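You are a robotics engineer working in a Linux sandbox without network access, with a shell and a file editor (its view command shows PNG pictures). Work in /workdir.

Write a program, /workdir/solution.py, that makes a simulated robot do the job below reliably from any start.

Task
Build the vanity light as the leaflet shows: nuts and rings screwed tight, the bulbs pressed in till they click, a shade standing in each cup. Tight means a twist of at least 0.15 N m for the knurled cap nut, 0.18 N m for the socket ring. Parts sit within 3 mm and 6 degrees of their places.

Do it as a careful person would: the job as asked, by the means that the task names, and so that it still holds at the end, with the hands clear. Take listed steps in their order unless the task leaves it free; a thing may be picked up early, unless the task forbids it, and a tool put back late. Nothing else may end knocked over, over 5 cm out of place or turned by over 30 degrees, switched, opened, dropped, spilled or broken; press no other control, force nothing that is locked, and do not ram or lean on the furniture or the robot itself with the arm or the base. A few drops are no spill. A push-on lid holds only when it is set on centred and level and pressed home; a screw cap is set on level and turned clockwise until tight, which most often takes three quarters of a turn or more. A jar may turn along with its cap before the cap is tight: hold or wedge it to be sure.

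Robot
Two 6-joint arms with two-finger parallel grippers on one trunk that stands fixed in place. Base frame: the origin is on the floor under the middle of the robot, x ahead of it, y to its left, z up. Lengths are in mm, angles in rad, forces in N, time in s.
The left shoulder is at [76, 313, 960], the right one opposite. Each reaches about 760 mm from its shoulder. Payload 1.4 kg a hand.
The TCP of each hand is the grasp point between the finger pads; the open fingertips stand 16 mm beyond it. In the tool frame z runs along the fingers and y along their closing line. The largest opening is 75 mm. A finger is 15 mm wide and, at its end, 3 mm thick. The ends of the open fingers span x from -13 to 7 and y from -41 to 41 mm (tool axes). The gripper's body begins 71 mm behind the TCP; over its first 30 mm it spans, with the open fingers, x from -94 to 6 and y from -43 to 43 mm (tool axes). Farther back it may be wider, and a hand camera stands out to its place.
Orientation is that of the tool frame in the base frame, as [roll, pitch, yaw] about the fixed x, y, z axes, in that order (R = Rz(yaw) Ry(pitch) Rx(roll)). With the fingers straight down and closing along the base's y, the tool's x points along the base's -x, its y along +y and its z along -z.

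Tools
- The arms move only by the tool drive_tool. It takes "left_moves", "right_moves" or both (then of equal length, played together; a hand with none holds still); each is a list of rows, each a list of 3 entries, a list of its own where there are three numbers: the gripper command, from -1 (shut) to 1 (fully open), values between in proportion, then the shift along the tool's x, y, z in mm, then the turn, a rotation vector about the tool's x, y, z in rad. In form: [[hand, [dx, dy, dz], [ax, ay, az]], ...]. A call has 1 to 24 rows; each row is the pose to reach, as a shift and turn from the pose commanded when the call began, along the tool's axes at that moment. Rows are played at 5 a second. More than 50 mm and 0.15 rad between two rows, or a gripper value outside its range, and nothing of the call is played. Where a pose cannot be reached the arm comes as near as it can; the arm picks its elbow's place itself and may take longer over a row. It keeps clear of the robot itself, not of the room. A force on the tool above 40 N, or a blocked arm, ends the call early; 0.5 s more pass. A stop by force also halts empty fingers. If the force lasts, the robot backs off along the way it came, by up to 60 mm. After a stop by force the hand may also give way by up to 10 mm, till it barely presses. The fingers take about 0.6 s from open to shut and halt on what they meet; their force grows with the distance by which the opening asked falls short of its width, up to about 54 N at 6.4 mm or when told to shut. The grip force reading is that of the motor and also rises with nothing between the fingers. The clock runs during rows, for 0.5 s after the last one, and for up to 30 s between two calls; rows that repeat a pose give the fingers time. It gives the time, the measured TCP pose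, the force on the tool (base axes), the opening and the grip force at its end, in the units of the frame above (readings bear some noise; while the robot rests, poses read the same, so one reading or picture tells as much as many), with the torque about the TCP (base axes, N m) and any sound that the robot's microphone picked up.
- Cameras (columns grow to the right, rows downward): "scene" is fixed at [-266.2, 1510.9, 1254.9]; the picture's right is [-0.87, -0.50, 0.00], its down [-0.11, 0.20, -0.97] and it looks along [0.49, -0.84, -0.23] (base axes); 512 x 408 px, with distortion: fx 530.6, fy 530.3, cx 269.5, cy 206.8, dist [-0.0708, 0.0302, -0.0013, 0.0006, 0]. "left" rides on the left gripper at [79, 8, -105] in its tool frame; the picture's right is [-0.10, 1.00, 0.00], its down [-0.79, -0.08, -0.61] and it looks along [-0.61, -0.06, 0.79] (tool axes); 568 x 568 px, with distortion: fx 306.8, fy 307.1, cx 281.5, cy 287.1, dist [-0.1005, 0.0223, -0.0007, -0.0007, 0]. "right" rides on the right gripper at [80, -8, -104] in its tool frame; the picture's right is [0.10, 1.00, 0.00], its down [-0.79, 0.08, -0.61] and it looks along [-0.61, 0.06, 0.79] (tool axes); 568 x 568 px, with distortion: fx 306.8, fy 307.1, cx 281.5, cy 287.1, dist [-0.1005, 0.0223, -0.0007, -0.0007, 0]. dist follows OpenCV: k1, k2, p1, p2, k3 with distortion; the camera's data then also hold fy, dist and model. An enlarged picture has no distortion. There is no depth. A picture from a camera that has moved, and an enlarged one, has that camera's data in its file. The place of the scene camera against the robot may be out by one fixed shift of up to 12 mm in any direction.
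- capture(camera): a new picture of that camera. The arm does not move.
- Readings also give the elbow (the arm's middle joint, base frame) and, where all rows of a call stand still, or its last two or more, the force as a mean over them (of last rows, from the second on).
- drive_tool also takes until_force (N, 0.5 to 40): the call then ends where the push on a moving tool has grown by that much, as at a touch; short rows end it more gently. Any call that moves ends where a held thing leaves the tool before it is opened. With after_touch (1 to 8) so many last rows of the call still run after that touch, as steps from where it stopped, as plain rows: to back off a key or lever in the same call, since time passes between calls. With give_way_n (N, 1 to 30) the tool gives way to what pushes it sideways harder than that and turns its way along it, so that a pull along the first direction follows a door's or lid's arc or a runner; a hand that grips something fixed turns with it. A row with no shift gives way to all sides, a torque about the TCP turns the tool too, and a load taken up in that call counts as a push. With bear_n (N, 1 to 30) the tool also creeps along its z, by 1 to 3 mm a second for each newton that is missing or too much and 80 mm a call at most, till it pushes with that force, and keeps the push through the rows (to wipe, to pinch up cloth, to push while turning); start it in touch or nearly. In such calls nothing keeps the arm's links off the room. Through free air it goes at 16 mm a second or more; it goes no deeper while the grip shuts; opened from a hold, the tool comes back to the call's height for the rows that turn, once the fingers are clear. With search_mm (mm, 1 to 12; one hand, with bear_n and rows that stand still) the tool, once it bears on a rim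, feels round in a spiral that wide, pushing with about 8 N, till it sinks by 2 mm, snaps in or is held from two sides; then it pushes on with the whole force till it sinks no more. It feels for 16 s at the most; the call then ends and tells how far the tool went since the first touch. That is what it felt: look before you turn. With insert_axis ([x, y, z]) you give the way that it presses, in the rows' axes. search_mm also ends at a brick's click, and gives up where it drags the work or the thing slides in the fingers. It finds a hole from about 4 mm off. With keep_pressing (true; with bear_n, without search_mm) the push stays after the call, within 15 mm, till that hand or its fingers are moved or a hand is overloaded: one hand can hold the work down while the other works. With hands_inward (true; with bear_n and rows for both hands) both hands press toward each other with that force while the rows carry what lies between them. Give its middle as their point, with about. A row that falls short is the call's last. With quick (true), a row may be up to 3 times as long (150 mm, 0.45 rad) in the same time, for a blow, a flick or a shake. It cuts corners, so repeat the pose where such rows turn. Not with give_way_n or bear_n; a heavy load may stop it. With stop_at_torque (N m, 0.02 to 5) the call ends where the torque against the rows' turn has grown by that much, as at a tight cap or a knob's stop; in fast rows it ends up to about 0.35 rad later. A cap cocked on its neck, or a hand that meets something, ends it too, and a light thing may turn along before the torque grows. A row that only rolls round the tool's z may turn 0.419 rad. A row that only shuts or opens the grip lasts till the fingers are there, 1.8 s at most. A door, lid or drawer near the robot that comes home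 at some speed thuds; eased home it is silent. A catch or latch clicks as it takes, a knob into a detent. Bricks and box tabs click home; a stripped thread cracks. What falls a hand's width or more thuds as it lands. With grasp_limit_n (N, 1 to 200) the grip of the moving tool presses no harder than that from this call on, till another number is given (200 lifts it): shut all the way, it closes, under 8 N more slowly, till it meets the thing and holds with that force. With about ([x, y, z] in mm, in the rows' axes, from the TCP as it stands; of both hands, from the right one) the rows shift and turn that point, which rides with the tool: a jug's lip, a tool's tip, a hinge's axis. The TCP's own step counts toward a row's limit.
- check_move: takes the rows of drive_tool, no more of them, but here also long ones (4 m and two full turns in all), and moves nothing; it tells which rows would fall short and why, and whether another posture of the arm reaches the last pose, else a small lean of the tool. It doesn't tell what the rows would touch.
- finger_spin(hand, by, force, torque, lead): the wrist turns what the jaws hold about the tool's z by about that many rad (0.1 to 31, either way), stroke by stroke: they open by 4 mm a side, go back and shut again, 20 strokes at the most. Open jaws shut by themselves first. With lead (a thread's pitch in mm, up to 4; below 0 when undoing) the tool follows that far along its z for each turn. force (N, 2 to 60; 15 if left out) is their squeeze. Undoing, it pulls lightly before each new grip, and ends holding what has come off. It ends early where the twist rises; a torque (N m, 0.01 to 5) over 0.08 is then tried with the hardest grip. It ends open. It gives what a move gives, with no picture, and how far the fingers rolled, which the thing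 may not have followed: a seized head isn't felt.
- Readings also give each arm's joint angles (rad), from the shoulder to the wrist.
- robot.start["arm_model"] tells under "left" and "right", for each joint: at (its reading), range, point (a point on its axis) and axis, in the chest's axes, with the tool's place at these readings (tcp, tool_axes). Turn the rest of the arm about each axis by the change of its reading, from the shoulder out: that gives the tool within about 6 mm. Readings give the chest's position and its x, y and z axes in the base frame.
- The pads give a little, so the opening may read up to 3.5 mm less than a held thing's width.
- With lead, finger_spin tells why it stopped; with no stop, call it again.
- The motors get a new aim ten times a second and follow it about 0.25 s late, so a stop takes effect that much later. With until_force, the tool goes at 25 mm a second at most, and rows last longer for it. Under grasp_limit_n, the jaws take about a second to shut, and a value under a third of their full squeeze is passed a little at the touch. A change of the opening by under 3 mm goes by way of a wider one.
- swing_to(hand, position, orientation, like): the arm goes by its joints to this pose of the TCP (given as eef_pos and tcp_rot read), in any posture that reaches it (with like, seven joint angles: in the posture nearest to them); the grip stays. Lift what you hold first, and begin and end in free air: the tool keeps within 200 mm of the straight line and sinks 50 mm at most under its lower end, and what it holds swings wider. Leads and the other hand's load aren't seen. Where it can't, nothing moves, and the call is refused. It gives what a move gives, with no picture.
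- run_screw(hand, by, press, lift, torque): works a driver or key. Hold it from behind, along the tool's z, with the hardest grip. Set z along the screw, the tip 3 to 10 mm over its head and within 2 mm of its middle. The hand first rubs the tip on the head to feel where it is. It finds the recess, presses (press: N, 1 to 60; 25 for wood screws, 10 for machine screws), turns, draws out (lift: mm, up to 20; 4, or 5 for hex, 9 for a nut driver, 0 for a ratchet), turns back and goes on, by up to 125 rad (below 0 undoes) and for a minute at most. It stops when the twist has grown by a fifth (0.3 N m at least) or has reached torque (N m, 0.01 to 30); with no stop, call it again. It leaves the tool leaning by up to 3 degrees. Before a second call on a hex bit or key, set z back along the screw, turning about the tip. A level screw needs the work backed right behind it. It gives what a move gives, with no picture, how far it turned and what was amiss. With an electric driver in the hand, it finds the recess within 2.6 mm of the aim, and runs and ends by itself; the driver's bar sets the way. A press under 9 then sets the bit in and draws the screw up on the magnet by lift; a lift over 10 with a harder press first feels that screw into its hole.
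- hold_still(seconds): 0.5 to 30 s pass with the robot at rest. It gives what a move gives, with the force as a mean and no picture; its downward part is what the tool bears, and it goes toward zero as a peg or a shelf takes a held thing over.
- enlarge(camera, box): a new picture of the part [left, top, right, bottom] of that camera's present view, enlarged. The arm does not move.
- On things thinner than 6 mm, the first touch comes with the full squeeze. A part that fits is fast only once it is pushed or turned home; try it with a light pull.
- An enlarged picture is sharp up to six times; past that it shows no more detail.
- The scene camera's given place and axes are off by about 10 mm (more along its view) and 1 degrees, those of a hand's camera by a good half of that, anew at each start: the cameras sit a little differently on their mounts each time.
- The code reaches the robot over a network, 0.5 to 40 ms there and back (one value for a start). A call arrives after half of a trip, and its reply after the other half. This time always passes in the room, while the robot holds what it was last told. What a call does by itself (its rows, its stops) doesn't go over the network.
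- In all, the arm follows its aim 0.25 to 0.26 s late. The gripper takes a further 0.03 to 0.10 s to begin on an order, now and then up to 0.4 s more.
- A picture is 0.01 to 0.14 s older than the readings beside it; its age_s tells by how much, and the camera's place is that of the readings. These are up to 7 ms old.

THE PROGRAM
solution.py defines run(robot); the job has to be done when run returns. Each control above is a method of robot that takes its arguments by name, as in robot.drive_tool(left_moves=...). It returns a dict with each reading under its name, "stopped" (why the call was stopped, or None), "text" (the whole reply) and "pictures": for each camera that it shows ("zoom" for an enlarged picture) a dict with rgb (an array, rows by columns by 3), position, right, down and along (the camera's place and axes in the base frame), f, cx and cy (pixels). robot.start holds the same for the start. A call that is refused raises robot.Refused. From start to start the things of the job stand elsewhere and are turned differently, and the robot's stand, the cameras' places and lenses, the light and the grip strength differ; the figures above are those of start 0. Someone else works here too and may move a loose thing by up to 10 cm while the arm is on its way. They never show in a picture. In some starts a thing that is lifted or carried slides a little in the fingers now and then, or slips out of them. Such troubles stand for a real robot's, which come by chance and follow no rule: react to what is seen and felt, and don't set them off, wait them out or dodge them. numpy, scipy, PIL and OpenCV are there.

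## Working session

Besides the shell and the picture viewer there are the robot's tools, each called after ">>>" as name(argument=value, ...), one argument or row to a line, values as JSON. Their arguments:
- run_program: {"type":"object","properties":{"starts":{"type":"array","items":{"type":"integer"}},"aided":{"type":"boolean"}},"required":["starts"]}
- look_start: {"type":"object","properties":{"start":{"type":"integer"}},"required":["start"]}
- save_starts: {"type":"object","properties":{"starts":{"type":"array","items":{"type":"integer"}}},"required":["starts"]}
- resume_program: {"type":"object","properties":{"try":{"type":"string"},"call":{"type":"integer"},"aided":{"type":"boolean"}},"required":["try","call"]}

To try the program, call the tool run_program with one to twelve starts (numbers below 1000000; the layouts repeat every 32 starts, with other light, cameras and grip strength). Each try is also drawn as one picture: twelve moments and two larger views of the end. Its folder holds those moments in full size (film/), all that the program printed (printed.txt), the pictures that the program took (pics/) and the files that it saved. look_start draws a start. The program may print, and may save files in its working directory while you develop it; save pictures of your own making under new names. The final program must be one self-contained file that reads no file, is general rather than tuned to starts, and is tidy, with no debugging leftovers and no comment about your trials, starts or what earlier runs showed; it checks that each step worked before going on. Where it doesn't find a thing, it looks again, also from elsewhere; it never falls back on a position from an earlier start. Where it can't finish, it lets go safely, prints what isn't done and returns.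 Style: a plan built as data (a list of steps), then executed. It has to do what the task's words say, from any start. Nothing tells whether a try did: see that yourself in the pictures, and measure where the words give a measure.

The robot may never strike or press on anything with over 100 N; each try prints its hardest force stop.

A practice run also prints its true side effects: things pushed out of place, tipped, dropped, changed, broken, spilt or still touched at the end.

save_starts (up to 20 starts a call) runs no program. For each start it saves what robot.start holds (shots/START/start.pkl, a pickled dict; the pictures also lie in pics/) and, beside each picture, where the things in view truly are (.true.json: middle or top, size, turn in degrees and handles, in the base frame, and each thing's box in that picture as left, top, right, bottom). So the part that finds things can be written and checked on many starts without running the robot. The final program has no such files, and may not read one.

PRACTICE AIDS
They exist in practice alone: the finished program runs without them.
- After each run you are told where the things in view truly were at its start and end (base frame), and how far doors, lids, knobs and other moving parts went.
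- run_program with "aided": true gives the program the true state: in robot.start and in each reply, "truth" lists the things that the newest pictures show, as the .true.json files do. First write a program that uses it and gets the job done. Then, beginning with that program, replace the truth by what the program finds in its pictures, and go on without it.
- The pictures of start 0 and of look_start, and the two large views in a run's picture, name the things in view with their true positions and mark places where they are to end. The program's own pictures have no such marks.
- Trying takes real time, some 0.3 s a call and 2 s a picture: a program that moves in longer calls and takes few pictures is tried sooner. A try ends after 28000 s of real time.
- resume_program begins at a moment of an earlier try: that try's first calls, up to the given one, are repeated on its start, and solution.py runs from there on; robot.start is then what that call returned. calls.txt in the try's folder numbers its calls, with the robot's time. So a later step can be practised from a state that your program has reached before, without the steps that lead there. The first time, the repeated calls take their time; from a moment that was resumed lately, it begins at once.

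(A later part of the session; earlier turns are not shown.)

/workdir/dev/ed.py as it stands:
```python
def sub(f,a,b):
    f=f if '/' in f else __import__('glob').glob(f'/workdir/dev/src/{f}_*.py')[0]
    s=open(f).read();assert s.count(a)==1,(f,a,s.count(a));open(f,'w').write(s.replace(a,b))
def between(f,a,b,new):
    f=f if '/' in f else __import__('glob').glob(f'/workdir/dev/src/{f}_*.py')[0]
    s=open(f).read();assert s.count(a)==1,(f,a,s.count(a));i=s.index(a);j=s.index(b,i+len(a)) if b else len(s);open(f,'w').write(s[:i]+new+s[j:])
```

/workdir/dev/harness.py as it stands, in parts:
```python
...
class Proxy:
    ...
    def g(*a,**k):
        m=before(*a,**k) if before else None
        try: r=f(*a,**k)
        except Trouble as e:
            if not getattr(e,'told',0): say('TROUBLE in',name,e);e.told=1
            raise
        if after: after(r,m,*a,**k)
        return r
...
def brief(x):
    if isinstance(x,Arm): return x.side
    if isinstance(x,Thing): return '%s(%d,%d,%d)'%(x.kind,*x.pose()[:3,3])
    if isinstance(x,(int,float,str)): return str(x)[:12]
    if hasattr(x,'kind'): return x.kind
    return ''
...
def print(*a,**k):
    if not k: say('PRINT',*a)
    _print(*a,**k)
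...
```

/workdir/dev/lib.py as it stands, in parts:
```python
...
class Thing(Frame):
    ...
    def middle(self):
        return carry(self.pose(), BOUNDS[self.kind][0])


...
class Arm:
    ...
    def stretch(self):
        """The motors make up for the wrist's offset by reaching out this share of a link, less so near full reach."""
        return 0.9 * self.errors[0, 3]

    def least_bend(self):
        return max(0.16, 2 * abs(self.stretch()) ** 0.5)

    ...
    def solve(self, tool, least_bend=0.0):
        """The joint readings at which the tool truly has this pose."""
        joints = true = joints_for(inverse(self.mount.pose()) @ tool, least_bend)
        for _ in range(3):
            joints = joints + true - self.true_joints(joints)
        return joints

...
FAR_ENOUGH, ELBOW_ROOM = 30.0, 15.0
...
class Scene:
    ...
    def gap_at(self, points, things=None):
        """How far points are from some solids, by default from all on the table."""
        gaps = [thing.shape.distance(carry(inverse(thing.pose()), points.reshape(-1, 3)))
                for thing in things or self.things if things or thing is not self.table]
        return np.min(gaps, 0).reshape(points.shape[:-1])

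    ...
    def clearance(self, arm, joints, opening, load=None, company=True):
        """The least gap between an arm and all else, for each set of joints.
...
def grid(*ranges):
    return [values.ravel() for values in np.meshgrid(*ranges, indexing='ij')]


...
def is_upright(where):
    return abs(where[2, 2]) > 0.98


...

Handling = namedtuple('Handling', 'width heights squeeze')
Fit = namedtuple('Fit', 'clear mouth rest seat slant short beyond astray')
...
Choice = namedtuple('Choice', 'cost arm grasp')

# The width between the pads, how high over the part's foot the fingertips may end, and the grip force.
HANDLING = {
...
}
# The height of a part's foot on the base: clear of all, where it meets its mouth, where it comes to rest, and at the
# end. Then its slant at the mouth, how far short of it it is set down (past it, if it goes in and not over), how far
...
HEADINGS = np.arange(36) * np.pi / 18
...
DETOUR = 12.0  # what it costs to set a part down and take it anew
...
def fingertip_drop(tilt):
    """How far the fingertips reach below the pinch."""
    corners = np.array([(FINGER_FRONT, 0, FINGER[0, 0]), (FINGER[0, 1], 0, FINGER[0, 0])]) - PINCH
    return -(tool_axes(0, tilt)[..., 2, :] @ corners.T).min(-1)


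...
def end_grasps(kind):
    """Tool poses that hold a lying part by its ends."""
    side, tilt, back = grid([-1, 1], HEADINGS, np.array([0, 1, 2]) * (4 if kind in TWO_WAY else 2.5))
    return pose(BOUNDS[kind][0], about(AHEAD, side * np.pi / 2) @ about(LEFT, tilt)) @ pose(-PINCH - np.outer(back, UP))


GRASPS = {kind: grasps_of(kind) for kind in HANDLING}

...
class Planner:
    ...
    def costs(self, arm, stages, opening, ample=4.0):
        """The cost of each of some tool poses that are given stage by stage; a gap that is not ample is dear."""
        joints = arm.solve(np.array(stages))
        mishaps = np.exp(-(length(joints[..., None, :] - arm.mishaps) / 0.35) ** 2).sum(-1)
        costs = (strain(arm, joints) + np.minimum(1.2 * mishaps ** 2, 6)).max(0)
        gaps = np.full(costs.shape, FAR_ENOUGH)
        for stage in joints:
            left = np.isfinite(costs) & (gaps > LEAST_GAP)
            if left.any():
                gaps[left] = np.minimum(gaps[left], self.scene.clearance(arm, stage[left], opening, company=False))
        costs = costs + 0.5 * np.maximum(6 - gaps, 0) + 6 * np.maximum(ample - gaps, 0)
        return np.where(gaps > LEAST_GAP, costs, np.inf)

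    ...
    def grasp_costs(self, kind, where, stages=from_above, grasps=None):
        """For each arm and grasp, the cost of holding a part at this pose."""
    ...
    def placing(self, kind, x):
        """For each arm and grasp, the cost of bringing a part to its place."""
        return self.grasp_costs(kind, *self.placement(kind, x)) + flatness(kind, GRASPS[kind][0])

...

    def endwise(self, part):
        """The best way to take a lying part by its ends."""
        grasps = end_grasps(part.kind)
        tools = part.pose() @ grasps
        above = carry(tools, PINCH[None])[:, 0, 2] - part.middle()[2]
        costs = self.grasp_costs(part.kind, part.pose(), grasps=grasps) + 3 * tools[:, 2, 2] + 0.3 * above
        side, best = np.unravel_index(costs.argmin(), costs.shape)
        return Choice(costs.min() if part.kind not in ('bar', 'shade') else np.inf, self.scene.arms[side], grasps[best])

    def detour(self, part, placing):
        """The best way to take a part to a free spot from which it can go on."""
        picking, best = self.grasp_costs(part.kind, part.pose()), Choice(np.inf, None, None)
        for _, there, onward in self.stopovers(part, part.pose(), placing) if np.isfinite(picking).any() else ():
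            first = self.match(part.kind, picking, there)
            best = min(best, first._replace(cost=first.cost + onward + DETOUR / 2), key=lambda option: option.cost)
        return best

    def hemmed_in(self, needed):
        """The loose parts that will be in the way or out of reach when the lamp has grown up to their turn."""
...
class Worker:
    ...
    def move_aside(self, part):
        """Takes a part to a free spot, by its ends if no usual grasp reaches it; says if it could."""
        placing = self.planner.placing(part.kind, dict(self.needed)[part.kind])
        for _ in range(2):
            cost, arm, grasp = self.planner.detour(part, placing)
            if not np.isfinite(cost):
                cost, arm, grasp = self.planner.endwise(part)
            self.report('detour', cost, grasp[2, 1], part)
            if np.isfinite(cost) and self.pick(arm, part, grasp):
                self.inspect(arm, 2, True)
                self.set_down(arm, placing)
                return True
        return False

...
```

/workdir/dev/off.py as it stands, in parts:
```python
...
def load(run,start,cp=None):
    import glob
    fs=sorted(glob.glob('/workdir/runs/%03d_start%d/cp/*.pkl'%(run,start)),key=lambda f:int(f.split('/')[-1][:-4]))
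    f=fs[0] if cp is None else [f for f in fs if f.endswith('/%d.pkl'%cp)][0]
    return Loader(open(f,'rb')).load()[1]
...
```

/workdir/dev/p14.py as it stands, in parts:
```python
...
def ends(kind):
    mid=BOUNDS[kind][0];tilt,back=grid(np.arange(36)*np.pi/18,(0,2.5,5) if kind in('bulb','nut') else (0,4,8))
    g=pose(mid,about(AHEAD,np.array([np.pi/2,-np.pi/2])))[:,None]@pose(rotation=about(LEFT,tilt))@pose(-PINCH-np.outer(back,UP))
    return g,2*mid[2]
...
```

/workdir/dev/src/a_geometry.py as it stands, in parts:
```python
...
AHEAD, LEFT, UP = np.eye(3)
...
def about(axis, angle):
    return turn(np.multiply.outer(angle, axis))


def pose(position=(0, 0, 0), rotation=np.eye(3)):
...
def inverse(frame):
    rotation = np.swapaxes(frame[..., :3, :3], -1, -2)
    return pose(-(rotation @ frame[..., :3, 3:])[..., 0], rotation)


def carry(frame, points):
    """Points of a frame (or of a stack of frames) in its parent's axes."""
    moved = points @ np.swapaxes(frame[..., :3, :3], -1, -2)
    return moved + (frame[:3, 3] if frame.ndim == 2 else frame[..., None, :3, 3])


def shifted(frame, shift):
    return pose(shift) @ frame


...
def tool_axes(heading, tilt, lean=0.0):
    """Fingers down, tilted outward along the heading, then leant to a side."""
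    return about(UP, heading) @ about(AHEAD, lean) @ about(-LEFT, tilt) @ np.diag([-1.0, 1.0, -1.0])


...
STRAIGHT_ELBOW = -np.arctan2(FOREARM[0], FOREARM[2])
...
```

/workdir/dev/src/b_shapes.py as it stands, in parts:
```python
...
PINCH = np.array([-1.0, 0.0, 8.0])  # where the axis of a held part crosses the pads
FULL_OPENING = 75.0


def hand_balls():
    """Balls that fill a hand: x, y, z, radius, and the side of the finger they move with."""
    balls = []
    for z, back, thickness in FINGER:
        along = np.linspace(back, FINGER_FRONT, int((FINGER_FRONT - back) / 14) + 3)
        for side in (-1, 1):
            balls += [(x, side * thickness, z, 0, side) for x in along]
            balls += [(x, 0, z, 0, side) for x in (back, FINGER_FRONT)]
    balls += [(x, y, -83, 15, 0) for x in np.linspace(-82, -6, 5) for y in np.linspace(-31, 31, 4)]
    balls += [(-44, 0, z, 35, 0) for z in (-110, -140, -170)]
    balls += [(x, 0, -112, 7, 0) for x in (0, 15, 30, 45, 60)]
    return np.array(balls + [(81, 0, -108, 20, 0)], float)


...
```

```bash
cd /workdir/dev; cp -r src src_v11; grep -n "SLEEVE_HEIGHT\b" src/b_shapes.py | head -2; grep -n "def is_upright" -A3 src/*.py; grep -n "^def carry" -A5 src/a_geometry.py; grep -n "endwise" src/*.py harness.py | cut -c1-120
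cat > _e.py <<'EOF'
from ed import *
sub('b','''    return np.array(balls + [(81, 0, -108, 20, 0)], float)
''','''    balls += [(x, y, z, 11.5, 0) for x, z in ((78, -107), (89, -121)) for y in (-9, 9)]
    return np.array(balls, float)
''')
sub('b','''FULL_OPENING = 75.0
''','''EYE = np.array([81.0, 0.0, -108.0])  # about where the hand's camera is
FULL_OPENING = 75.0
''')
sub('h',"""'width heights squeeze')""","""'width heights highest squeeze')""")
between('h','''# The width between the pads''','''# The height of a part's foot''','''# The width between the pads, how high over the part's foot the fingertips end as a rule and at most, and the force.
HANDLING = {
    'bar': Handling(56.0, (2.5,), 2.5, 50),
    'nut': Handling(22.8, (3.0,), 8.0, 35),
    'sleeve': Handling(29.8, (3.5,), 13.0, 35),
    'cup': Handling(56.9, (3.0,), 9.0, 35),
    'ring': Handling(32.3, (8.0, 15.5), 18.5, 35),
    'bulb': Handling(15.3, (22.0, 29.0, 35.0), 35.0, 28),
    'shade': Handling(49.1, (48.0, 62.0), 62.0, 20),
}
''')
sub('h','''GRASPS = {kind''','''def tip_grasps(kind):
    """Tool poses that hold a standing part near its top with the very fingertips, and their costs."""
    tilt, lower, back = grid(np.arange(0.7, 1.3, 0.025), (0, 2, 4), (0, 2.5, 5))
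    height = HANDLING[kind].highest - lower + fingertip_drop(tilt) - back * np.cos(tilt)
    grasps = pose(np.outer(height, UP), tool_axes(0, tilt)) @ pose(-PINCH - np.outer(back, UP))
    return pose(rotation=about(UP, HEADINGS)) @ grasps[:, None], np.c_[0.3 * back - 0.15 * lower]


GRASPS = {kind''')
sub('h','''        gaps = np.full(costs.shape, FAR_ENOUGH)
''','''        eye_height = self.scene.gap_at(carry(np.array(stages), EYE[None]), [self.scene.table]).min((0, -1))
        costs += np.clip(4 * (22.5 - eye_height), 0, 14)  # from so low the camera sees little
        gaps = np.full(costs.shape, FAR_ENOUGH)
''')
between('h','''    def endwise(self, part):''','''    def detour(''','''    def last_resort(self, part):
        """The best way to take a standing part with the very fingertips, or a lying one by its ends."""
        standing = is_upright(part.pose())
        if part.kind == 'bar' or (part.kind == 'shade' and not standing):
            return Choice(np.inf, None, None)
        if standing:
            grasps, costs = tip_grasps(part.kind)
        else:
            grasps = end_grasps(part.kind)
            tools = part.pose() @ grasps
            costs = 3 * tools[:, 2, 2] + 0.3 * (carry(tools, PINCH[None])[:, 0, 2] - part.middle()[2])
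        costs = costs + self.grasp_costs(part.kind, part.pose(), grasps=grasps) + 2 * DETOUR
        side, *best = np.unravel_index(costs.argmin(), costs.shape)
        return Choice(costs.min(), self.scene.arms[side], grasps[tuple(best)])

''')
sub('i','''Takes a part to a free spot, by its ends if no usual grasp reaches it; says if it could.''','''Takes a part to a free spot, in an unusual way if no usual grasp suits; says if it could.''')
sub('i','''            cost, arm, grasp = self.planner.detour(part, placing)
            if not np.isfinite(cost):
                cost, arm, grasp = self.planner.endwise(part)
''','''            best = self.planner.detour(part, placing)
            if best.cost > 3 * DETOUR:
                best = min(best, self.planner.last_resort(part), key=lambda option: option.cost)
            cost, arm, grasp = best
''')
EOF
python3 _e.py; python3 build.py; cd tmp; cat > a2.py <<'EOF'
exec(open('/workdir/dev/off.py').read())
import glob
for run,st in((49,25),(50,57)):
    w=load(run,st);s=w.scene;P=w.planner
    ring=max((t for t in s.things if t.kind=='ring'),key=lambda t:t.pose()[0,3]);arm=s.arms[1]
    print(st,'least',arm.least_bend(),arm.stretch(),'hemmed',[brief(p) for p in P.hemmed_in(w.needed)])
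    a0=ring.anchor
    for dx in (-10,0,3,6,9,12):
        ring.anchor=a0;ring.anchor=inverse(s.base.pose())@shifted(ring.pose(),dx*AHEAD)
        t=time.time();d=P.detour(ring,P.placing('ring',0));c,a,g=P.last_resort(ring)
        T=ring.pose()@g;J=arm.solve(T)
        print(dx,'detour %.1f last %.1f tilt %.2f'%(d.cost,c,np.arccos(-g[2,2])),carry(g,PINCH).round(1),'bend %.2f gap %.1f'%(J[2]-STRAIGHT_ELBOW,s.clearance(arm,J[None],48,company=False)[0]),'%.1fs'%(time.time()-t))
L=[]
for d in glob.glob('/workdir/runs/04[16]_start*'):
    r,st=d.split('/')[-1].split('_start');w=load(int(r),int(st));L+=[(round(a.stretch(),3),round(a.least_bend(),2)) for a in w.scene.arms]
print(sorted(L))
EOF
python3 a2.py
```

```text
142:BAR_THICKNESS, SLEEVE_HEIGHT, CUP_FLOOR, TONGUE = 8.8, 19.7, 3.8, 12.3
210:    'sleeve': Shape().tube(14.9, 11.26, SLEEVE_HEIGHT),
src/g_survey.py:293:def is_upright(where):
src/g_survey.py-294-    return abs(where[2, 2]) > 0.98
src/g_survey.py-295-
src/g_survey.py-296-
61:def carry(frame, points):
62-    """Points of a frame (or of a stack of frames) in its parent's axes."""
63-    moved = points @ np.swapaxes(frame[..., :3, :3], -1, -2)
64-    return moved + (frame[:3, 3] if frame.ndim == 2 else frame[..., None, :3, 3])
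65-
66-
src/h_planning.py:205:    def endwise(self, part):
src/i_skills.py:274:                cost, arm, grasp = self.planner.endwise(part)
25 least 0.16 0.0020944712952860353 hemmed ['ring(782,-238,739)']
-10 detour inf last 26.8 tilt 1.00 [  0.    0.   29.6] bend 0.25 gap 7.9 0.5s
0 detour inf last 41.4 tilt 1.03 [-4.3  0.  29.5] bend 0.19 gap 7.8 0.5s
3 detour inf last 44.8 tilt 1.05 [-4.3  0.  29.4] bend 0.22 gap 3.8 0.5s
6 detour inf last inf tilt 0.70 [  0.    0.   29.8] bend -0.01 gap -13.8 0.5s
9 detour inf last inf tilt 0.70 [  0.    0.   29.8] bend -0.01 gap -13.9 0.5s
12 detour inf last inf tilt 0.70 [  0.    0.   29.8] bend -0.01 gap -14.1 0.5s
57 least 0.16 0.002440732918430918 hemmed ['ring(782,-237,740)']
-10 detour inf last 27.0 tilt 1.00 [  0.    0.   29.6] bend 0.24 gap 7.9 0.5s
0 detour inf last 42.2 tilt 1.03 [-4.3  0.  29.5] bend 0.18 gap 7.6 0.5s
3 detour inf last 46.2 tilt 1.05 [-4.3  0.  29.4] bend 0.22 gap 3.6 0.5s
6 detour inf last inf tilt 0.70 [  0.    0.   29.8] bend -0.01 gap -13.8 0.5s
9 detour inf last inf tilt 0.70 [  0.    0.   29.8] bend -0.01 gap -14.0 0.5s
12 detour inf last inf tilt 0.70 [  0.    0.   29.8] bend -0.01 gap -14.1 0.5s
[(np.float64(-0.032), np.float64(0.36)), (np.float64(-0.031), np.float64(0.35)), (np.float64(-0.03), np.float64(0.34)), (np.float64(-0.03), np.float64(0.35)), (np.float64(-0.029), np.float64(0.34)), (np.float64(-0.027), np.float64(0.33)), (np.float64(-0.026), np.float64(0.32)), (np.float64(-0.023), np.float64(0.3)), (np.float64(-0.016), np.float64(0.25)), (np.float64(-0.006), 0.16), (np.float64(-0.003), 0.16), (np.float64(-0.001), 0.16), (np.float64(-0.001), 0.16), (np.float64(0.002), 0.16), (np.float64(0.008), np.float64(0.17)), (np.float64(0.009), np.float64(0.19)), (np.float64(0.01), np.float64(0.2)),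 (np.float64(0.01), np.float64(0.2)), (np.float64(0.015), np.float64(0.25)), (np.float64(0.017), np.float64(0.26)), (np.float64(0.018), np.float64(0.27)), (np.float64(0.019), np.float64(0.28)), (np.float64(0.019), np.float64(0.28)), (np.float64(0.019), np.float64(0.28)), (np.float64(0.02), np.float64(0.28)), (np.float64(0.022), np.float64(0.3)), (np.float64(0.023), np.float64(0.3)), (np.float64(0.023), np.float64(0.3)), (np.float64(0.024), np.float64(0.31)), (np.float64(0.024), np.float64(0.31)), (np.float64(0.026), np.float64(0.32)), (np.float64(0.029), np.float64(0.34)), (np.float64(0.029), np.float64(0.34)), (np.float64(0.03), np.float64(0.35)), (np.float64(0.031), np.float64(0.35)), (np.float64(0.032), np.float64(0.36)), (np.float64(0.035), np.float64(0.38)), (np.float64(0.068), np.float64(0.52)), (np.float64(0.07), np.float64(0.53)), (np.float64(0.077), np.float64(0.56))]
```

```bash
cd /workdir/dev; ls; wc -l src/*.py; diff -r src src_v11 | head -300
```

```text
_e.py
build.py
c1.pkl
c1.py
c2.py
c3.py
c3_14.pkl
c3_2.pkl
c3_9.pkl
c4.py
ed.py
f1.py
f2.py
f3.py
g1.pkl
g1.py
g2.py
g3.pkl
g3.py
gfit.py
harness.py
k1.py
k2.py
k3.py
kin.py
kin0.py
lg
lib.py
lint.py
mont.py
off.py
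ov.py
p1.py
p10.py
p11.py
p12.py
p13.py
p14.py
p15.py
p16.py
p17.py
p18.py
p19.py
p2.py
p20.py
p3.py
p4.py
p5.py
p6.py
p7.py
p8.py
p9.py
q1.py
q10.py
q2.py
q3.py
q4.py
q5.py
q6.py
q7.py
q8.pkl
q8.py
q9.py
r1.pkl
r1.py
r2.py
r3.py
r4.py
r5.py
r6.py
r7.py
s1.py
s2.py
s3.py
s4.py
sm
src
src_v1
src_v10
src_v11
src_v2
src_v3
src_v4
src_v5
src_v6
src_v7
src_v8
src_v9
st1.py
st2.py
t1.py
t2.py
t3.py
t4.py
t5.py
tidy.py
tidy_v1.py
tile.py
tmp
tr
u.py
v1.py
v2.py
v3.py
v4.py
v5.py
v6.py
vis0.py
x1.py
x10.py
x11.py
x12.py
x13.py
x14.py
x15.py
x16.py
x17.py
x18.py
x19.py
x2.py
x20.py
x21.py
x22.py
x3.py
x4.py
x5.py
x6.py
x7.py
x8.py
x9.py
x_survey.py
xfull.py
   170 src/a_geometry.py
   260 src/b_shapes.py
   157 src/c_vision.py
    98 src/d_belief.py
   320 src/e_arm.py
   138 src/f_scene.py
   300 src/g_survey.py
   359 src/h_planning.py
   520 src/i_skills.py
    91 src/j_plan.py
  2413 total
diff -r src/b_shapes.py src_v11/b_shapes.py
225d224
< EYE = np.array([81.0, 0.0, -108.0])  # about where the hand's camera is
240,241c239
<     balls += [(x, y, z, 11.5, 0) for x, z in ((78, -107), (89, -121)) for y in (-9, 9)]
<     return np.array(balls, float)
---
>     return np.array(balls + [(81, 0, -108, 20, 0)], float)
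diff -r src/h_planning.py src_v11/h_planning.py
7c7
< Handling = namedtuple('Handling', 'width heights highest squeeze')
---
> Handling = namedtuple('Handling', 'width heights squeeze')
12c12
< # The width between the pads, how high over the part's foot the fingertips end as a rule and at most, and the force.
---
> # The width between the pads, how high over the part's foot the fingertips may end, and the grip force.
14,20c14,20
<     'bar': Handling(56.0, (2.5,), 2.5, 50),
<     'nut': Handling(22.8, (3.0,), 8.0, 35),
<     'sleeve': Handling(29.8, (3.5,), 13.0, 35),
<     'cup': Handling(56.9, (3.0,), 9.0, 35),
<     'ring': Handling(32.3, (8.0, 15.5), 18.5, 35),
<     'bulb': Handling(15.3, (22.0, 29.0, 35.0), 35.0, 28),
<     'shade': Handling(49.1, (48.0, 62.0), 62.0, 20),
---
>     'bar': Handling(56.0, (2.5,), 50),
>     'nut': Handling(22.8, (3.0,), 35),
>     'sleeve': Handling(29.8, (3.5,), 35),
>     'cup': Handling(56.9, (3.0,), 35),
>     'ring': Handling(32.3, (8.0, 15.5), 35),
>     'bulb': Handling(15.3, (22.0, 29.0, 35.0), 28),
>     'shade': Handling(49.1, (48.0, 62.0), 20),
83,90d82
< def tip_grasps(kind):
<     """Tool poses that hold a standing part near its top with the very fingertips, and their costs."""
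<     tilt, lower, back = grid(np.arange(0.7, 1.3, 0.025), (0, 2, 4), (0, 2.5, 5))
<     height = HANDLING[kind].highest - lower + fingertip_drop(tilt) - back * np.cos(tilt)
<     grasps = pose(np.outer(height, UP), tool_axes(0, tilt)) @ pose(-PINCH - np.outer(back, UP))
<     return pose(rotation=about(UP, HEADINGS)) @ grasps[:, None], np.c_[0.3 * back - 0.15 * lower]
< 
< 
141,142d132
<         eye_height = self.scene.gap_at(carry(np.array(stages), EYE[None]), [self.scene.table]).min((0, -1))
<         costs += np.clip(4 * (22.5 - eye_height), 0, 14)  # from so low the camera sees little
215,228c205,212
<     def last_resort(self, part):
<         """The best way to take a standing part with the very fingertips, or a lying one by its ends."""
<         standing = is_upright(part.pose())
<         if part.kind == 'bar' or (part.kind == 'shade' and not standing):
<             return Choice(np.inf, None, None)
<         if standing:
<             grasps, costs = tip_grasps(part.kind)
<         else:
<             grasps = end_grasps(part.kind)
<             tools = part.pose() @ grasps
<             costs = 3 * tools[:, 2, 2] + 0.3 * (carry(tools, PINCH[None])[:, 0, 2] - part.middle()[2])
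<         costs = costs + self.grasp_costs(part.kind, part.pose(), grasps=grasps) + 2 * DETOUR
<         side, *best = np.unravel_index(costs.argmin(), costs.shape)
<         return Choice(costs.min(), self.scene.arms[side], grasps[tuple(best)])
---
>     def endwise(self, part):
>         """The best way to take a lying part by its ends."""
>         grasps = end_grasps(part.kind)
>         tools = part.pose() @ grasps
>         above = carry(tools, PINCH[None])[:, 0, 2] - part.middle()[2]
>         costs = self.grasp_costs(part.kind, part.pose(), grasps=grasps) + 3 * tools[:, 2, 2] + 0.3 * above
>         side, best = np.unravel_index(costs.argmin(), costs.shape)
>         return Choice(costs.min() if part.kind not in ('bar', 'shade') else np.inf, self.scene.arms[side], grasps[best])
diff -r src/i_skills.py src_v11/i_skills.py
269c269
<         """Takes a part to a free spot, in an unusual way if no usual grasp suits; says if it could."""
---
>         """Takes a part to a free spot, by its ends if no usual grasp reaches it; says if it could."""
272,275c272,274
<             best = self.planner.detour(part, placing)
<             if best.cost > 3 * DETOUR:
<                 best = min(best, self.planner.last_resort(part), key=lambda option: option.cost)
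<             cost, arm, grasp = best
---
>             cost, arm, grasp = self.planner.detour(part, placing)
>             if not np.isfinite(cost):
>                 cost, arm, grasp = self.planner.endwise(part)
```

```bash
cd /workdir/dev; cat src/h_planning.py
```

```text
# --------------------------------------------------------------------------
# Planning: how to hold a part, from where to look, and which way to go
# --------------------------------------------------------------------------

Handling = namedtuple('Handling', 'width heights highest squeeze')
Fit = namedtuple('Fit', 'clear mouth rest seat slant short beyond astray')
Screwing = namedtuple('Screwing', 'height apart shut')
Choice = namedtuple('Choice', 'cost arm grasp')

# The width between the pads, how high over the part's foot the fingertips end as a rule and at most, and the force.
HANDLING = {
    'bar': Handling(56.0, (2.5,), 2.5, 50),
    'nut': Handling(22.8, (3.0,), 8.0, 35),
    'sleeve': Handling(29.8, (3.5,), 13.0, 35),
    'cup': Handling(56.9, (3.0,), 9.0, 35),
    'ring': Handling(32.3, (8.0, 15.5), 18.5, 35),
    'bulb': Handling(15.3, (22.0, 29.0, 35.0), 35.0, 28),
    'shade': Handling(49.1, (48.0, 62.0), 62.0, 20),
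}
# The height of a part's foot on the base: clear of all, where it meets its mouth, where it comes to rest, and at the
# end. Then its slant at the mouth, how far short of it it is set down (past it, if it goes in and not over), how far
# beyond it is dragged, and how far aside it would have to be to sink beside its mouth.
FITS = {
    'bar': Fit(SOCKET_TOP, SOCKET_TOP, 29.8, 29.8, 0.0, 3.5, 11, 20),
    'nut': Fit(STUD_TOP, STUD_TOP, 45.0, 38.7, 0.18, 3.5, 11, 8),
    'sleeve': Fit(SOCKET_TOP, SOCKET_TOP, 38.7, 38.7, 0.14, 3.5, 11, 14),
    'cup': Fit(SOCKET_TOP, SOCKET_TOP, 58.5, 58.5, 0.14, 3.5, 9, 14),
    'ring': Fit(SOCKET_TOP, SOCKET_TOP, 67.0, 62.6, 0.14, 3.5, 11, 14),
    'bulb': Fit(SOCKET_TOP, SOCKET_TOP, 81.0, 81.0, 0.16, -3.0, 8, 7),
    'shade': Fit(135.0, 74.4, 62.3, 62.3, 0.06, -1.5, 8, 7),
}
# The fingertips' height over the seat, the opening between strokes, and one at which the pads slip before a thread
# can strip.
SCREWING = {'nut': Screwing(5.0, 32.8, 18.8), 'ring': Screwing(16.5, 47.0, 29.3)}
STROKE_STEP = 0.08
BAR_ROLL = 0.095
HEADINGS = np.arange(36) * np.pi / 18
LEAST_GAP, HOVER = 1.5, 40.0
DETOUR = 12.0  # what it costs to set a part down and take it anew


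def width_of(kind, grasp=np.eye(4)):
    """How wide a part is between the pads: across its axis, or from end to end."""
    return 2 * BOUNDS[kind][0][2] if abs(grasp[2, 1]) > 0.9 else HANDLING[kind].width


def opening_for(kind, grasp=np.eye(4)):
    return min(width_of(kind, grasp) + (10 if abs(grasp[2, 1]) > 0.9 else 16), FULL_OPENING)


def fingertip_drop(tilt):
    """How far the fingertips reach below the pinch."""
    corners = np.array([(FINGER_FRONT, 0, FINGER[0, 0]), (FINGER[0, 1], 0, FINGER[0, 0])]) - PINCH
    return -(tool_axes(0, tilt)[..., 2, :] @ corners.T).min(-1)


def grasps_of(kind):
    """Tool poses in a part's axes, a row for each way to hold it and a column for each heading, and their costs."""
    if kind == 'bar':
        along, tilt, lean = grid(np.arange(-60, 61, 20), np.arange(0, 0.7, 0.2), np.arange(-6, 7) * 0.075)
        height = HANDLING[kind].heights[0] + fingertip_drop(tilt) - 30 * np.abs(np.tan(lean))
        grasps = pose(np.c_[along, 0 * along, height], tool_axes(0, tilt, lean)) @ pose(-PINCH)
        toppling = np.maximum(np.abs(lean) - BAR_THICKNESS / HANDLING[kind].width, 0)  # squeezed, it turns on edge
        costs = (along / 30) ** 2 + tilt + 9 * np.abs(lean) + 200 * toppling ** 2
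        return pose(rotation=about(UP, HEADINGS[::18])) @ grasps[:, None], costs[:, None]
    tilt, tip, back = grid(np.arange(-14, 15) * 0.15, HANDLING[kind].heights, (0, 5) if kind == 'bulb' else (0,))
    height = tip + fingertip_drop(tilt)
    grasps = pose(np.outer(height, UP), tool_axes(0, tilt)) @ pose(-PINCH - np.outer(back, UP))
    costs = np.c_[(tilt - 0.3) ** 2 + 0.02 * (tip - tip.min()) + back]
    if kind == 'bulb':  # the turn of its tongue shows best from a corner
        costs = costs + 1.5 * np.cos(2 * HEADINGS) ** 4
    return pose(rotation=about(UP, HEADINGS)) @ grasps[:, None], costs


def end_grasps(kind):
    """Tool poses that hold a lying part by its ends."""
    side, tilt, back = grid([-1, 1], HEADINGS, np.array([0, 1, 2]) * (4 if kind in TWO_WAY else 2.5))
    return pose(BOUNDS[kind][0], about(AHEAD, side * np.pi / 2) @ about(LEFT, tilt)) @ pose(-PINCH - np.outer(back, UP))


def tip_grasps(kind):
    """Tool poses that hold a standing part near its top with the very fingertips, and their costs."""
    tilt, lower, back = grid(np.arange(0.7, 1.3, 0.025), (0, 2, 4), (0, 2.5, 5))
    height = HANDLING[kind].highest - lower + fingertip_drop(tilt) - back * np.cos(tilt)
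    grasps = pose(np.outer(height, UP), tool_axes(0, tilt)) @ pose(-PINCH - np.outer(back, UP))
    return pose(rotation=about(UP, HEADINGS)) @ grasps[:, None], np.c_[0.3 * back - 0.15 * lower]


GRASPS = {kind: grasps_of(kind) for kind in HANDLING}


def flatness(kind, grasp):
    """The cost of fitting a nut with a hand so flat that its camera can hardly see the lamp."""
    return (kind == 'nut') * 100 * np.maximum(np.arccos(np.clip(-grasp[..., 2, 2], -1, 1)) - 0.75, 0) ** 2


def held_at(kind, x, height):
    """The pose on the base of a part on its way down; to save reach, the bar slants as far as its holes allow."""
    return pose((x, 0, height), about(AHEAD, BAR_ROLL * (kind == 'bar')))


def raised(tool, height):
    """A tool moved up by this much, but square to its closing line."""
    across = tool[..., :3, 1]
    return shifted(tool, height * unit(UP - across * across[..., 2:]))


def from_above(tools):
    return [raised(tools, height) for height in (0, HOVER / 2, HOVER)]


def strain(arm, joints):
    """How awkward a posture is; endless beyond the joints' limits."""
    low, high = arm.limits()
    room = np.minimum(joints - low, high - joints)
    cost = (np.exp(-room / [0.1, 0.1, 0.25, 0.1, 0.15, 0.1]) * [2, 2, 4, 2, 2, 2]).sum(-1)
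    return np.where(room.min(-1) > 0, cost + 0.3 * joints[..., 4] ** 2 + 0.1 * joints[..., 5] ** 2, np.inf)


def spins_of(kind):
    """The turns about its own axis that leave a part looking the same."""
    return pose(rotation=about(UP, HEADINGS[::18 if kind in ('bar', 'bulb') else 1]))


def load_of(arm):
    """Points of what an arm carries, in its tool's axes."""
    return carry(arm.held.anchor, arm.held.shape.skin()[::2]) if arm.held else None


class Planner:
    def __init__(self, scene):
        self.scene = scene

    def costs(self, arm, stages, opening, ample=4.0):
        """The cost of each of some tool poses that are given stage by stage; a gap that is not ample is dear."""
        joints = arm.solve(np.array(stages))
        mishaps = np.exp(-(length(joints[..., None, :] - arm.mishaps) / 0.35) ** 2).sum(-1)
        costs = (strain(arm, joints) + np.minimum(1.2 * mishaps ** 2, 6)).max(0)
        eye_height = self.scene.gap_at(carry(np.array(stages), EYE[None]), [self.scene.table]).min((0, -1))
        costs += np.clip(4 * (22.5 - eye_height), 0, 14)  # from so low the camera sees little
        gaps = np.full(costs.shape, FAR_ENOUGH)
        for stage in joints:
            left = np.isfinite(costs) & (gaps > LEAST_GAP)
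            if left.any():
                gaps[left] = np.minimum(gaps[left], self.scene.clearance(arm, stage[left], opening, company=False))
        costs = costs + 0.5 * np.maximum(6 - gaps, 0) + 6 * np.maximum(ample - gaps, 0)
        return np.where(gaps > LEAST_GAP, costs, np.inf)

    def pinching(self, kind, where, tools, width):
        """The cost of what else would get between fingers that are shut on a part at this pose."""
        faces = np.array([(x, side * width / 2, z) for z, back, _ in FINGER[3:]
                          for x in np.linspace(back, FINGER_FRONT, 7) for side in (-1, 1)])
        others = [thing for thing in self.scene.things if thing.parent not in self.scene.arms
                  and (thing.kind == kind) * 3 <= length((thing.pose() - where)[:3, 3]) < thing.radius + 140]
        return 4 * np.maximum(0.5 - self.scene.gap_at(carry(tools, faces), others).min(-1), 0)

    def grasp_costs(self, kind, where, stages=from_above, grasps=None):
        """For each arm and grasp, the cost of holding a part at this pose."""
        grasps = GRASPS[kind][0] if grasps is None else grasps
        tools, sample = where @ grasps, grasps.reshape(-1, 4, 4)[0]
        slope = 1 if kind == 'bar' else 0.5 if abs(sample[2, 1]) > 0.9 else 0.2
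        level = (np.abs(tools[..., 2, 1]) < slope) & (tools[..., 2, 2] < -0.3)
        shut_tips = carry(tools, FINGER[0, 0] * UP + np.outer([-0.5, 0.5], LEFT) * width_of(kind, sample))
        level &= self.scene.gap_at(shut_tips, [self.scene.table]).min(-1) > LEAST_GAP
        costs = np.full((2,) + level.shape, np.inf)
        for i, arm in enumerate(self.scene.arms):
            if level.any():
                costs[i, level] = self.costs(arm, stages(tools[level]), opening_for(kind, sample))
        usable = np.isfinite(costs).any(0)
        if usable.any():
            costs[:, usable] += self.pinching(kind, where, tools[usable], width_of(kind, sample))
        return costs

    def placement(self, kind, x):
        """The lowest pose at which a part has to be held for its place, and the tool's stages on the way there."""
        fit = FITS[kind]
        lowest = fit.rest + (14 if kind == 'bar' else 0)
        slant = pose(PINCH, about(-LEFT, fit.slant)) @ pose(-PINCH)

        def stages(tools):
            rises = np.linspace(0, fit.clear + 12 - lowest, 4)
            return [shifted(tools, rise * UP) for rise in rises] + [shifted(tools, (fit.mouth - lowest) * UP) @ slant]
        return self.scene.base.pose() @ held_at(kind, x, lowest), stages

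    def placing(self, kind, x):
        """For each arm and grasp, the cost of bringing a part to its place."""
        return self.grasp_costs(kind, *self.placement(kind, x)) + flatness(kind, GRASPS[kind][0])

    def match(self, kind, picking, placing):
        """The best arm and grasp for both ends of a carry."""
        grasps, costs = GRASPS[kind]
        shifts = range(0, grasps.shape[1], grasps.shape[1] // len(spins_of(kind)))
        totals = costs + picking + 1.5 * np.min([np.roll(placing, shift, -1) for shift in shifts], 0)
        side, row, column = np.unravel_index(totals.argmin(), totals.shape)
        return Choice(totals.min(), self.scene.arms[side], grasps[row, column])

    def choose(self, kind, places):
        """The part for the first of these places, so that the others are served well too, and how to take it."""
        parts = [part for part in self.scene.loose() if part.kind == kind]
        if not parts:
            raise Trouble(f'no {kind} is in sight')
        picking = {part: self.grasp_costs(kind, part.pose()) for part in parts}
        placing = [self.placing(kind, x) for x in places[:len(parts)]]
        direct = {part: [self.match(kind, picking[part], costs) for costs in placing] for part in parts}
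        part = min(permutations(parts, len(placing)), key=lambda order: sum(
            min(direct[part][i].cost, DETOUR if np.isfinite(picking[part]).any() else 9 * DETOUR / (i + 1))
            for i, part in enumerate(order)))[0]
        best = direct[part][0]
        if best.cost > DETOUR:
            best = min(best, self.detour(part, placing[0]), key=lambda option: option.cost)
        return part, best

    def last_resort(self, part):
        """The best way to take a standing part with the very fingertips, or a lying one by its ends."""
        standing = is_upright(part.pose())
        if part.kind == 'bar' or (part.kind == 'shade' and not standing):
            return Choice(np.inf, None, None)
        if standing:
            grasps, costs = tip_grasps(part.kind)
        else:
            grasps = end_grasps(part.kind)
            tools = part.pose() @ grasps
            costs = 3 * tools[:, 2, 2] + 0.3 * (carry(tools, PINCH[None])[:, 0, 2] - part.middle()[2])
        costs = costs + self.grasp_costs(part.kind, part.pose(), grasps=grasps) + 2 * DETOUR
        side, *best = np.unravel_index(costs.argmin(), costs.shape)
        return Choice(costs.min(), self.scene.arms[side], grasps[tuple(best)])

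    def detour(self, part, placing):
        """The best way to take a part to a free spot from which it can go on."""
        picking, best = self.grasp_costs(part.kind, part.pose()), Choice(np.inf, None, None)
        for _, there, onward in self.stopovers(part, part.pose(), placing) if np.isfinite(picking).any() else ():
            first = self.match(part.kind, picking, there)
            best = min(best, first._replace(cost=first.cost + onward + DETOUR / 2), key=lambda option: option.cost)
        return best

    def hemmed_in(self, needed):
        """The loose parts that will be in the way or out of reach when the lamp has grown up to their turn."""
        anchors, found = {part: part.anchor for part in self.scene.loose()}, []
        for kind in dict.fromkeys(kind for kind, _ in needed):
            seats = dict(zip((part for part in anchors if part.kind == kind), (x for key, x in needed if key == kind)))
            for part, x in seats.items():
                part.anchor = pose((x, 0, FITS[kind].seat))
            for part in seats if kind != 'bar' else ():
                seat, part.anchor = part.anchor, anchors[part]
                under_bar = (np.abs(carry(part.anchor, part.shape.skin())[:, :2]) < [168, 31]).all(1).any()
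                if under_bar or self.grasp_costs(kind, part.pose()).min() > DETOUR:
                    found.append(part)
                part.anchor = seat
        for part, anchor in anchors.items():
            part.anchor = anchor
        return found

    def spots(self, kind):
        """A few free places on the table; the bar's jut out over the edge."""
        if kind == 'bar':
            ahead, aside, yaws = grid([14, 40, 70], np.arange(-100, 101, 25), [np.pi / 2])
        else:
            ahead, aside, yaws = grid(np.arange(45, 220, 25), np.arange(-300, 301, 25), [0])
        places = self.scene.table.pose() @ pose(np.c_[ahead, aside, 0 * ahead], about(UP, yaws))
        room = self.scene.room_at(carry(places, SHAPES[kind].skin()[::4])).min(1)
        merit = np.minimum(room, 60) - 0.15 * length(places[:, :2, 3] - [400, 0]) - 0.5 * ahead * (kind == 'bar')
        room[places[:, 0, 3] < 265] = 0
        chosen = []
        for i in np.argsort(-merit):
            if room[i] > 8 and len(chosen) < 8 and all(length((places[i] - other)[:3, 3]) > 45 for other in chosen):
                chosen.append(places[i])
        return chosen

    def stopovers(self, part, was, placing):
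        """Ways to leave a part on the table, each with the grasp costs there and the cost of the carry onward.

        A part that was not upright may also be laid on its side.
        """
        kind, rests = part.kind, pose(rotation=about(UP, HEADINGS[:18:6] if part.kind == 'bulb' else [0]))
        if was[2, 2] < 0.95:
            lying = tipped(kind, np.pi / 2) @ pose(rotation=about(UP, np.arctan2(was[2, 1], -was[2, 0])))
            rests = [*rests, *pose(rotation=about(UP, HEADINGS[::3])) @ lying]
        self.scene.things.remove(part)
        spots = [place @ rest for place in self.spots(kind) for rest in rests]
        options = [(spot, self.grasp_costs(kind, spot)) for spot in spots
                   if self.scene.room_at(carry(spot, part.shape.skin()[::4])).min() > 6]
        self.scene.things.append(part)
        return [(spot, there, min(self.match(kind, there, placing).cost, DETOUR * (5 - spot[2, 2])))
                for spot, there in options]

    def best_spin(self, arm, where, stages=from_above):
        """The cost and the best turn about its axis for bringing the carried part to a pose."""
        kind, grasp = arm.held.kind, inverse(arm.held.anchor)
        spins = spins_of(kind)
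        costs = self.costs(arm, stages(where @ spins @ grasp), opening_for(kind, grasp), 2.0)
        costs += self.pinching(kind, where, where @ spins @ grasp, width_of(kind, grasp))
        return costs.min(), spins[costs.argmin()]

    def stroke(self, kind, x):
        """The arm and the tool poses on the base, in clockwise order, of a long clear stroke round a threaded part."""
        tilts, headings = np.arange(-0.15, 1.25, 0.1)[:, None], np.pi / 2 - np.arange(-30, 31) * STROKE_STEP
        heights = FITS[kind].seat + SCREWING[kind].height + fingertip_drop(tilts)
        tools = pose(x * AHEAD + heights[..., None] * UP, tool_axes(headings, tilts)) @ pose(-PINCH)
        options = []
        for arm in self.scene.arms:
            costs = self.costs(arm, [self.scene.base.pose() @ tools], SCREWING[kind].apart, 2.5)
            reach = self.costs(arm, from_above(self.scene.base.pose() @ tools[:, ::2]), SCREWING[kind].apart, 2.5)
            for count in range(2, 13):
                worst = np.lib.stride_tricks.sliding_window_view(costs, 2 * count + 1, 1).max(2)[:, ::2]
                totals = 25 / count + 0.5 * worst + 0.2 * reach[:, :worst.shape[1]]
                row, first = np.unravel_index(totals.argmin(), totals.shape)
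                options.append((totals.min(), arm, tools[row, 2 * first:2 * (first + count) + 1]))
        cost, arm, tools = min(options, key=lambda option: option[0])
        if not np.isfinite(cost):
            raise Trouble(f'there is no room to turn the {kind}')
        return arm, tools

    def viewpoint(self, arm, target, heading, slant, distance, lowest):
        """Joints from which the camera looks at a point about as asked, or None."""
        swing, dip, stretch = grid(np.linspace(-0.6, 0.6, 9), np.linspace(-0.3, 0.45, 6), np.linspace(-0.2, 0.4, 5))
        axes = tool_axes(heading + swing, slant + dip - 0.21)
        eyes = target - (distance * (1 + stretch))[:, None] * tool_axes(heading + swing, slant + dip)[..., 2]
        tools = pose(eyes - axes @ arm.camera.anchor[:3, 3], axes)
        joints = arm.solve(tools)
        costs = swing ** 2 + 2 * dip ** 2 + 4 * stretch ** 2 + 0.05 * strain(arm, joints)
        usable = np.isfinite(costs) & (tools[:, 2, 3] > lowest) & (tools[:, 0, 3] > 290)
        order = [i for i in np.argsort(costs) if usable[i]]
        for some in np.array_split(order, len(order) // 20 + 1) if order else ():
            good = self.scene.clearance(arm, joints[some], FULL_OPENING) > 25
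            if good.any():
                return joints[some[good.argmax()]]
        return None

    @staticmethod
    def drawn_back(arm, joints, height, back):
        """The postures of an arm that rises to a height and then comes nearer to its mount."""
        tool = arm.pose(joints)
        tool = shifted(tool, max(height - tool[2, 3], 0) * UP)
        inward = unit((arm.mount.pose() - tool)[:3, 3] * [1, 1, 0])
        least_bend, (low, high) = min(joints[2] - STRAIGHT_ELBOW, arm.least_bend() + 0.24), arm.limits()
        postures = arm.solve(shifted(tool, np.outer([0, back], inward)), least_bend)
        return list(np.clip(postures, np.minimum(low, joints), np.maximum(high, joints)))

    def way(self, arm, target):
        """The shortest clear path of a few simple ones, or None."""
        paths = [[arm.joints, target]]
        heights, retreats = TABLE_HEIGHT + np.array([0, 90, 130, 180, 240, 310]), (0, 70, 160)
        for height, back, forth in zip(*grid(heights, retreats, retreats)):
            paths.append([arm.joints] + self.drawn_back(arm, arm.joints, height, back)
                         + self.drawn_back(arm, target, height, forth)[::-1] + [target])
        opening, load = max(arm.opening, 10), load_of(arm)
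        ends = self.scene.clearance(arm, np.array([arm.joints, target]), opening, load)
        paths.sort(key=lambda path: row_sizes(np.array(path)).sum())
        for room, path in product((20, 10, 4), paths):
            samples = spaced(path, 14)
            gone = np.cumsum(row_sizes(np.vstack([arm.joints, samples])))
            near_ends = np.minimum(ends[0] + room / 200 * gone, ends[1] + room / 200 * (gone[-1] - gone))
            needed = np.minimum(room, near_ends - 4)
            if all((self.scene.clearance(arm, samples[first::3], opening, load) > needed[first::3]).all()
                   for first in range(min(3, len(samples)))):
                return path[1:]
        return None
```

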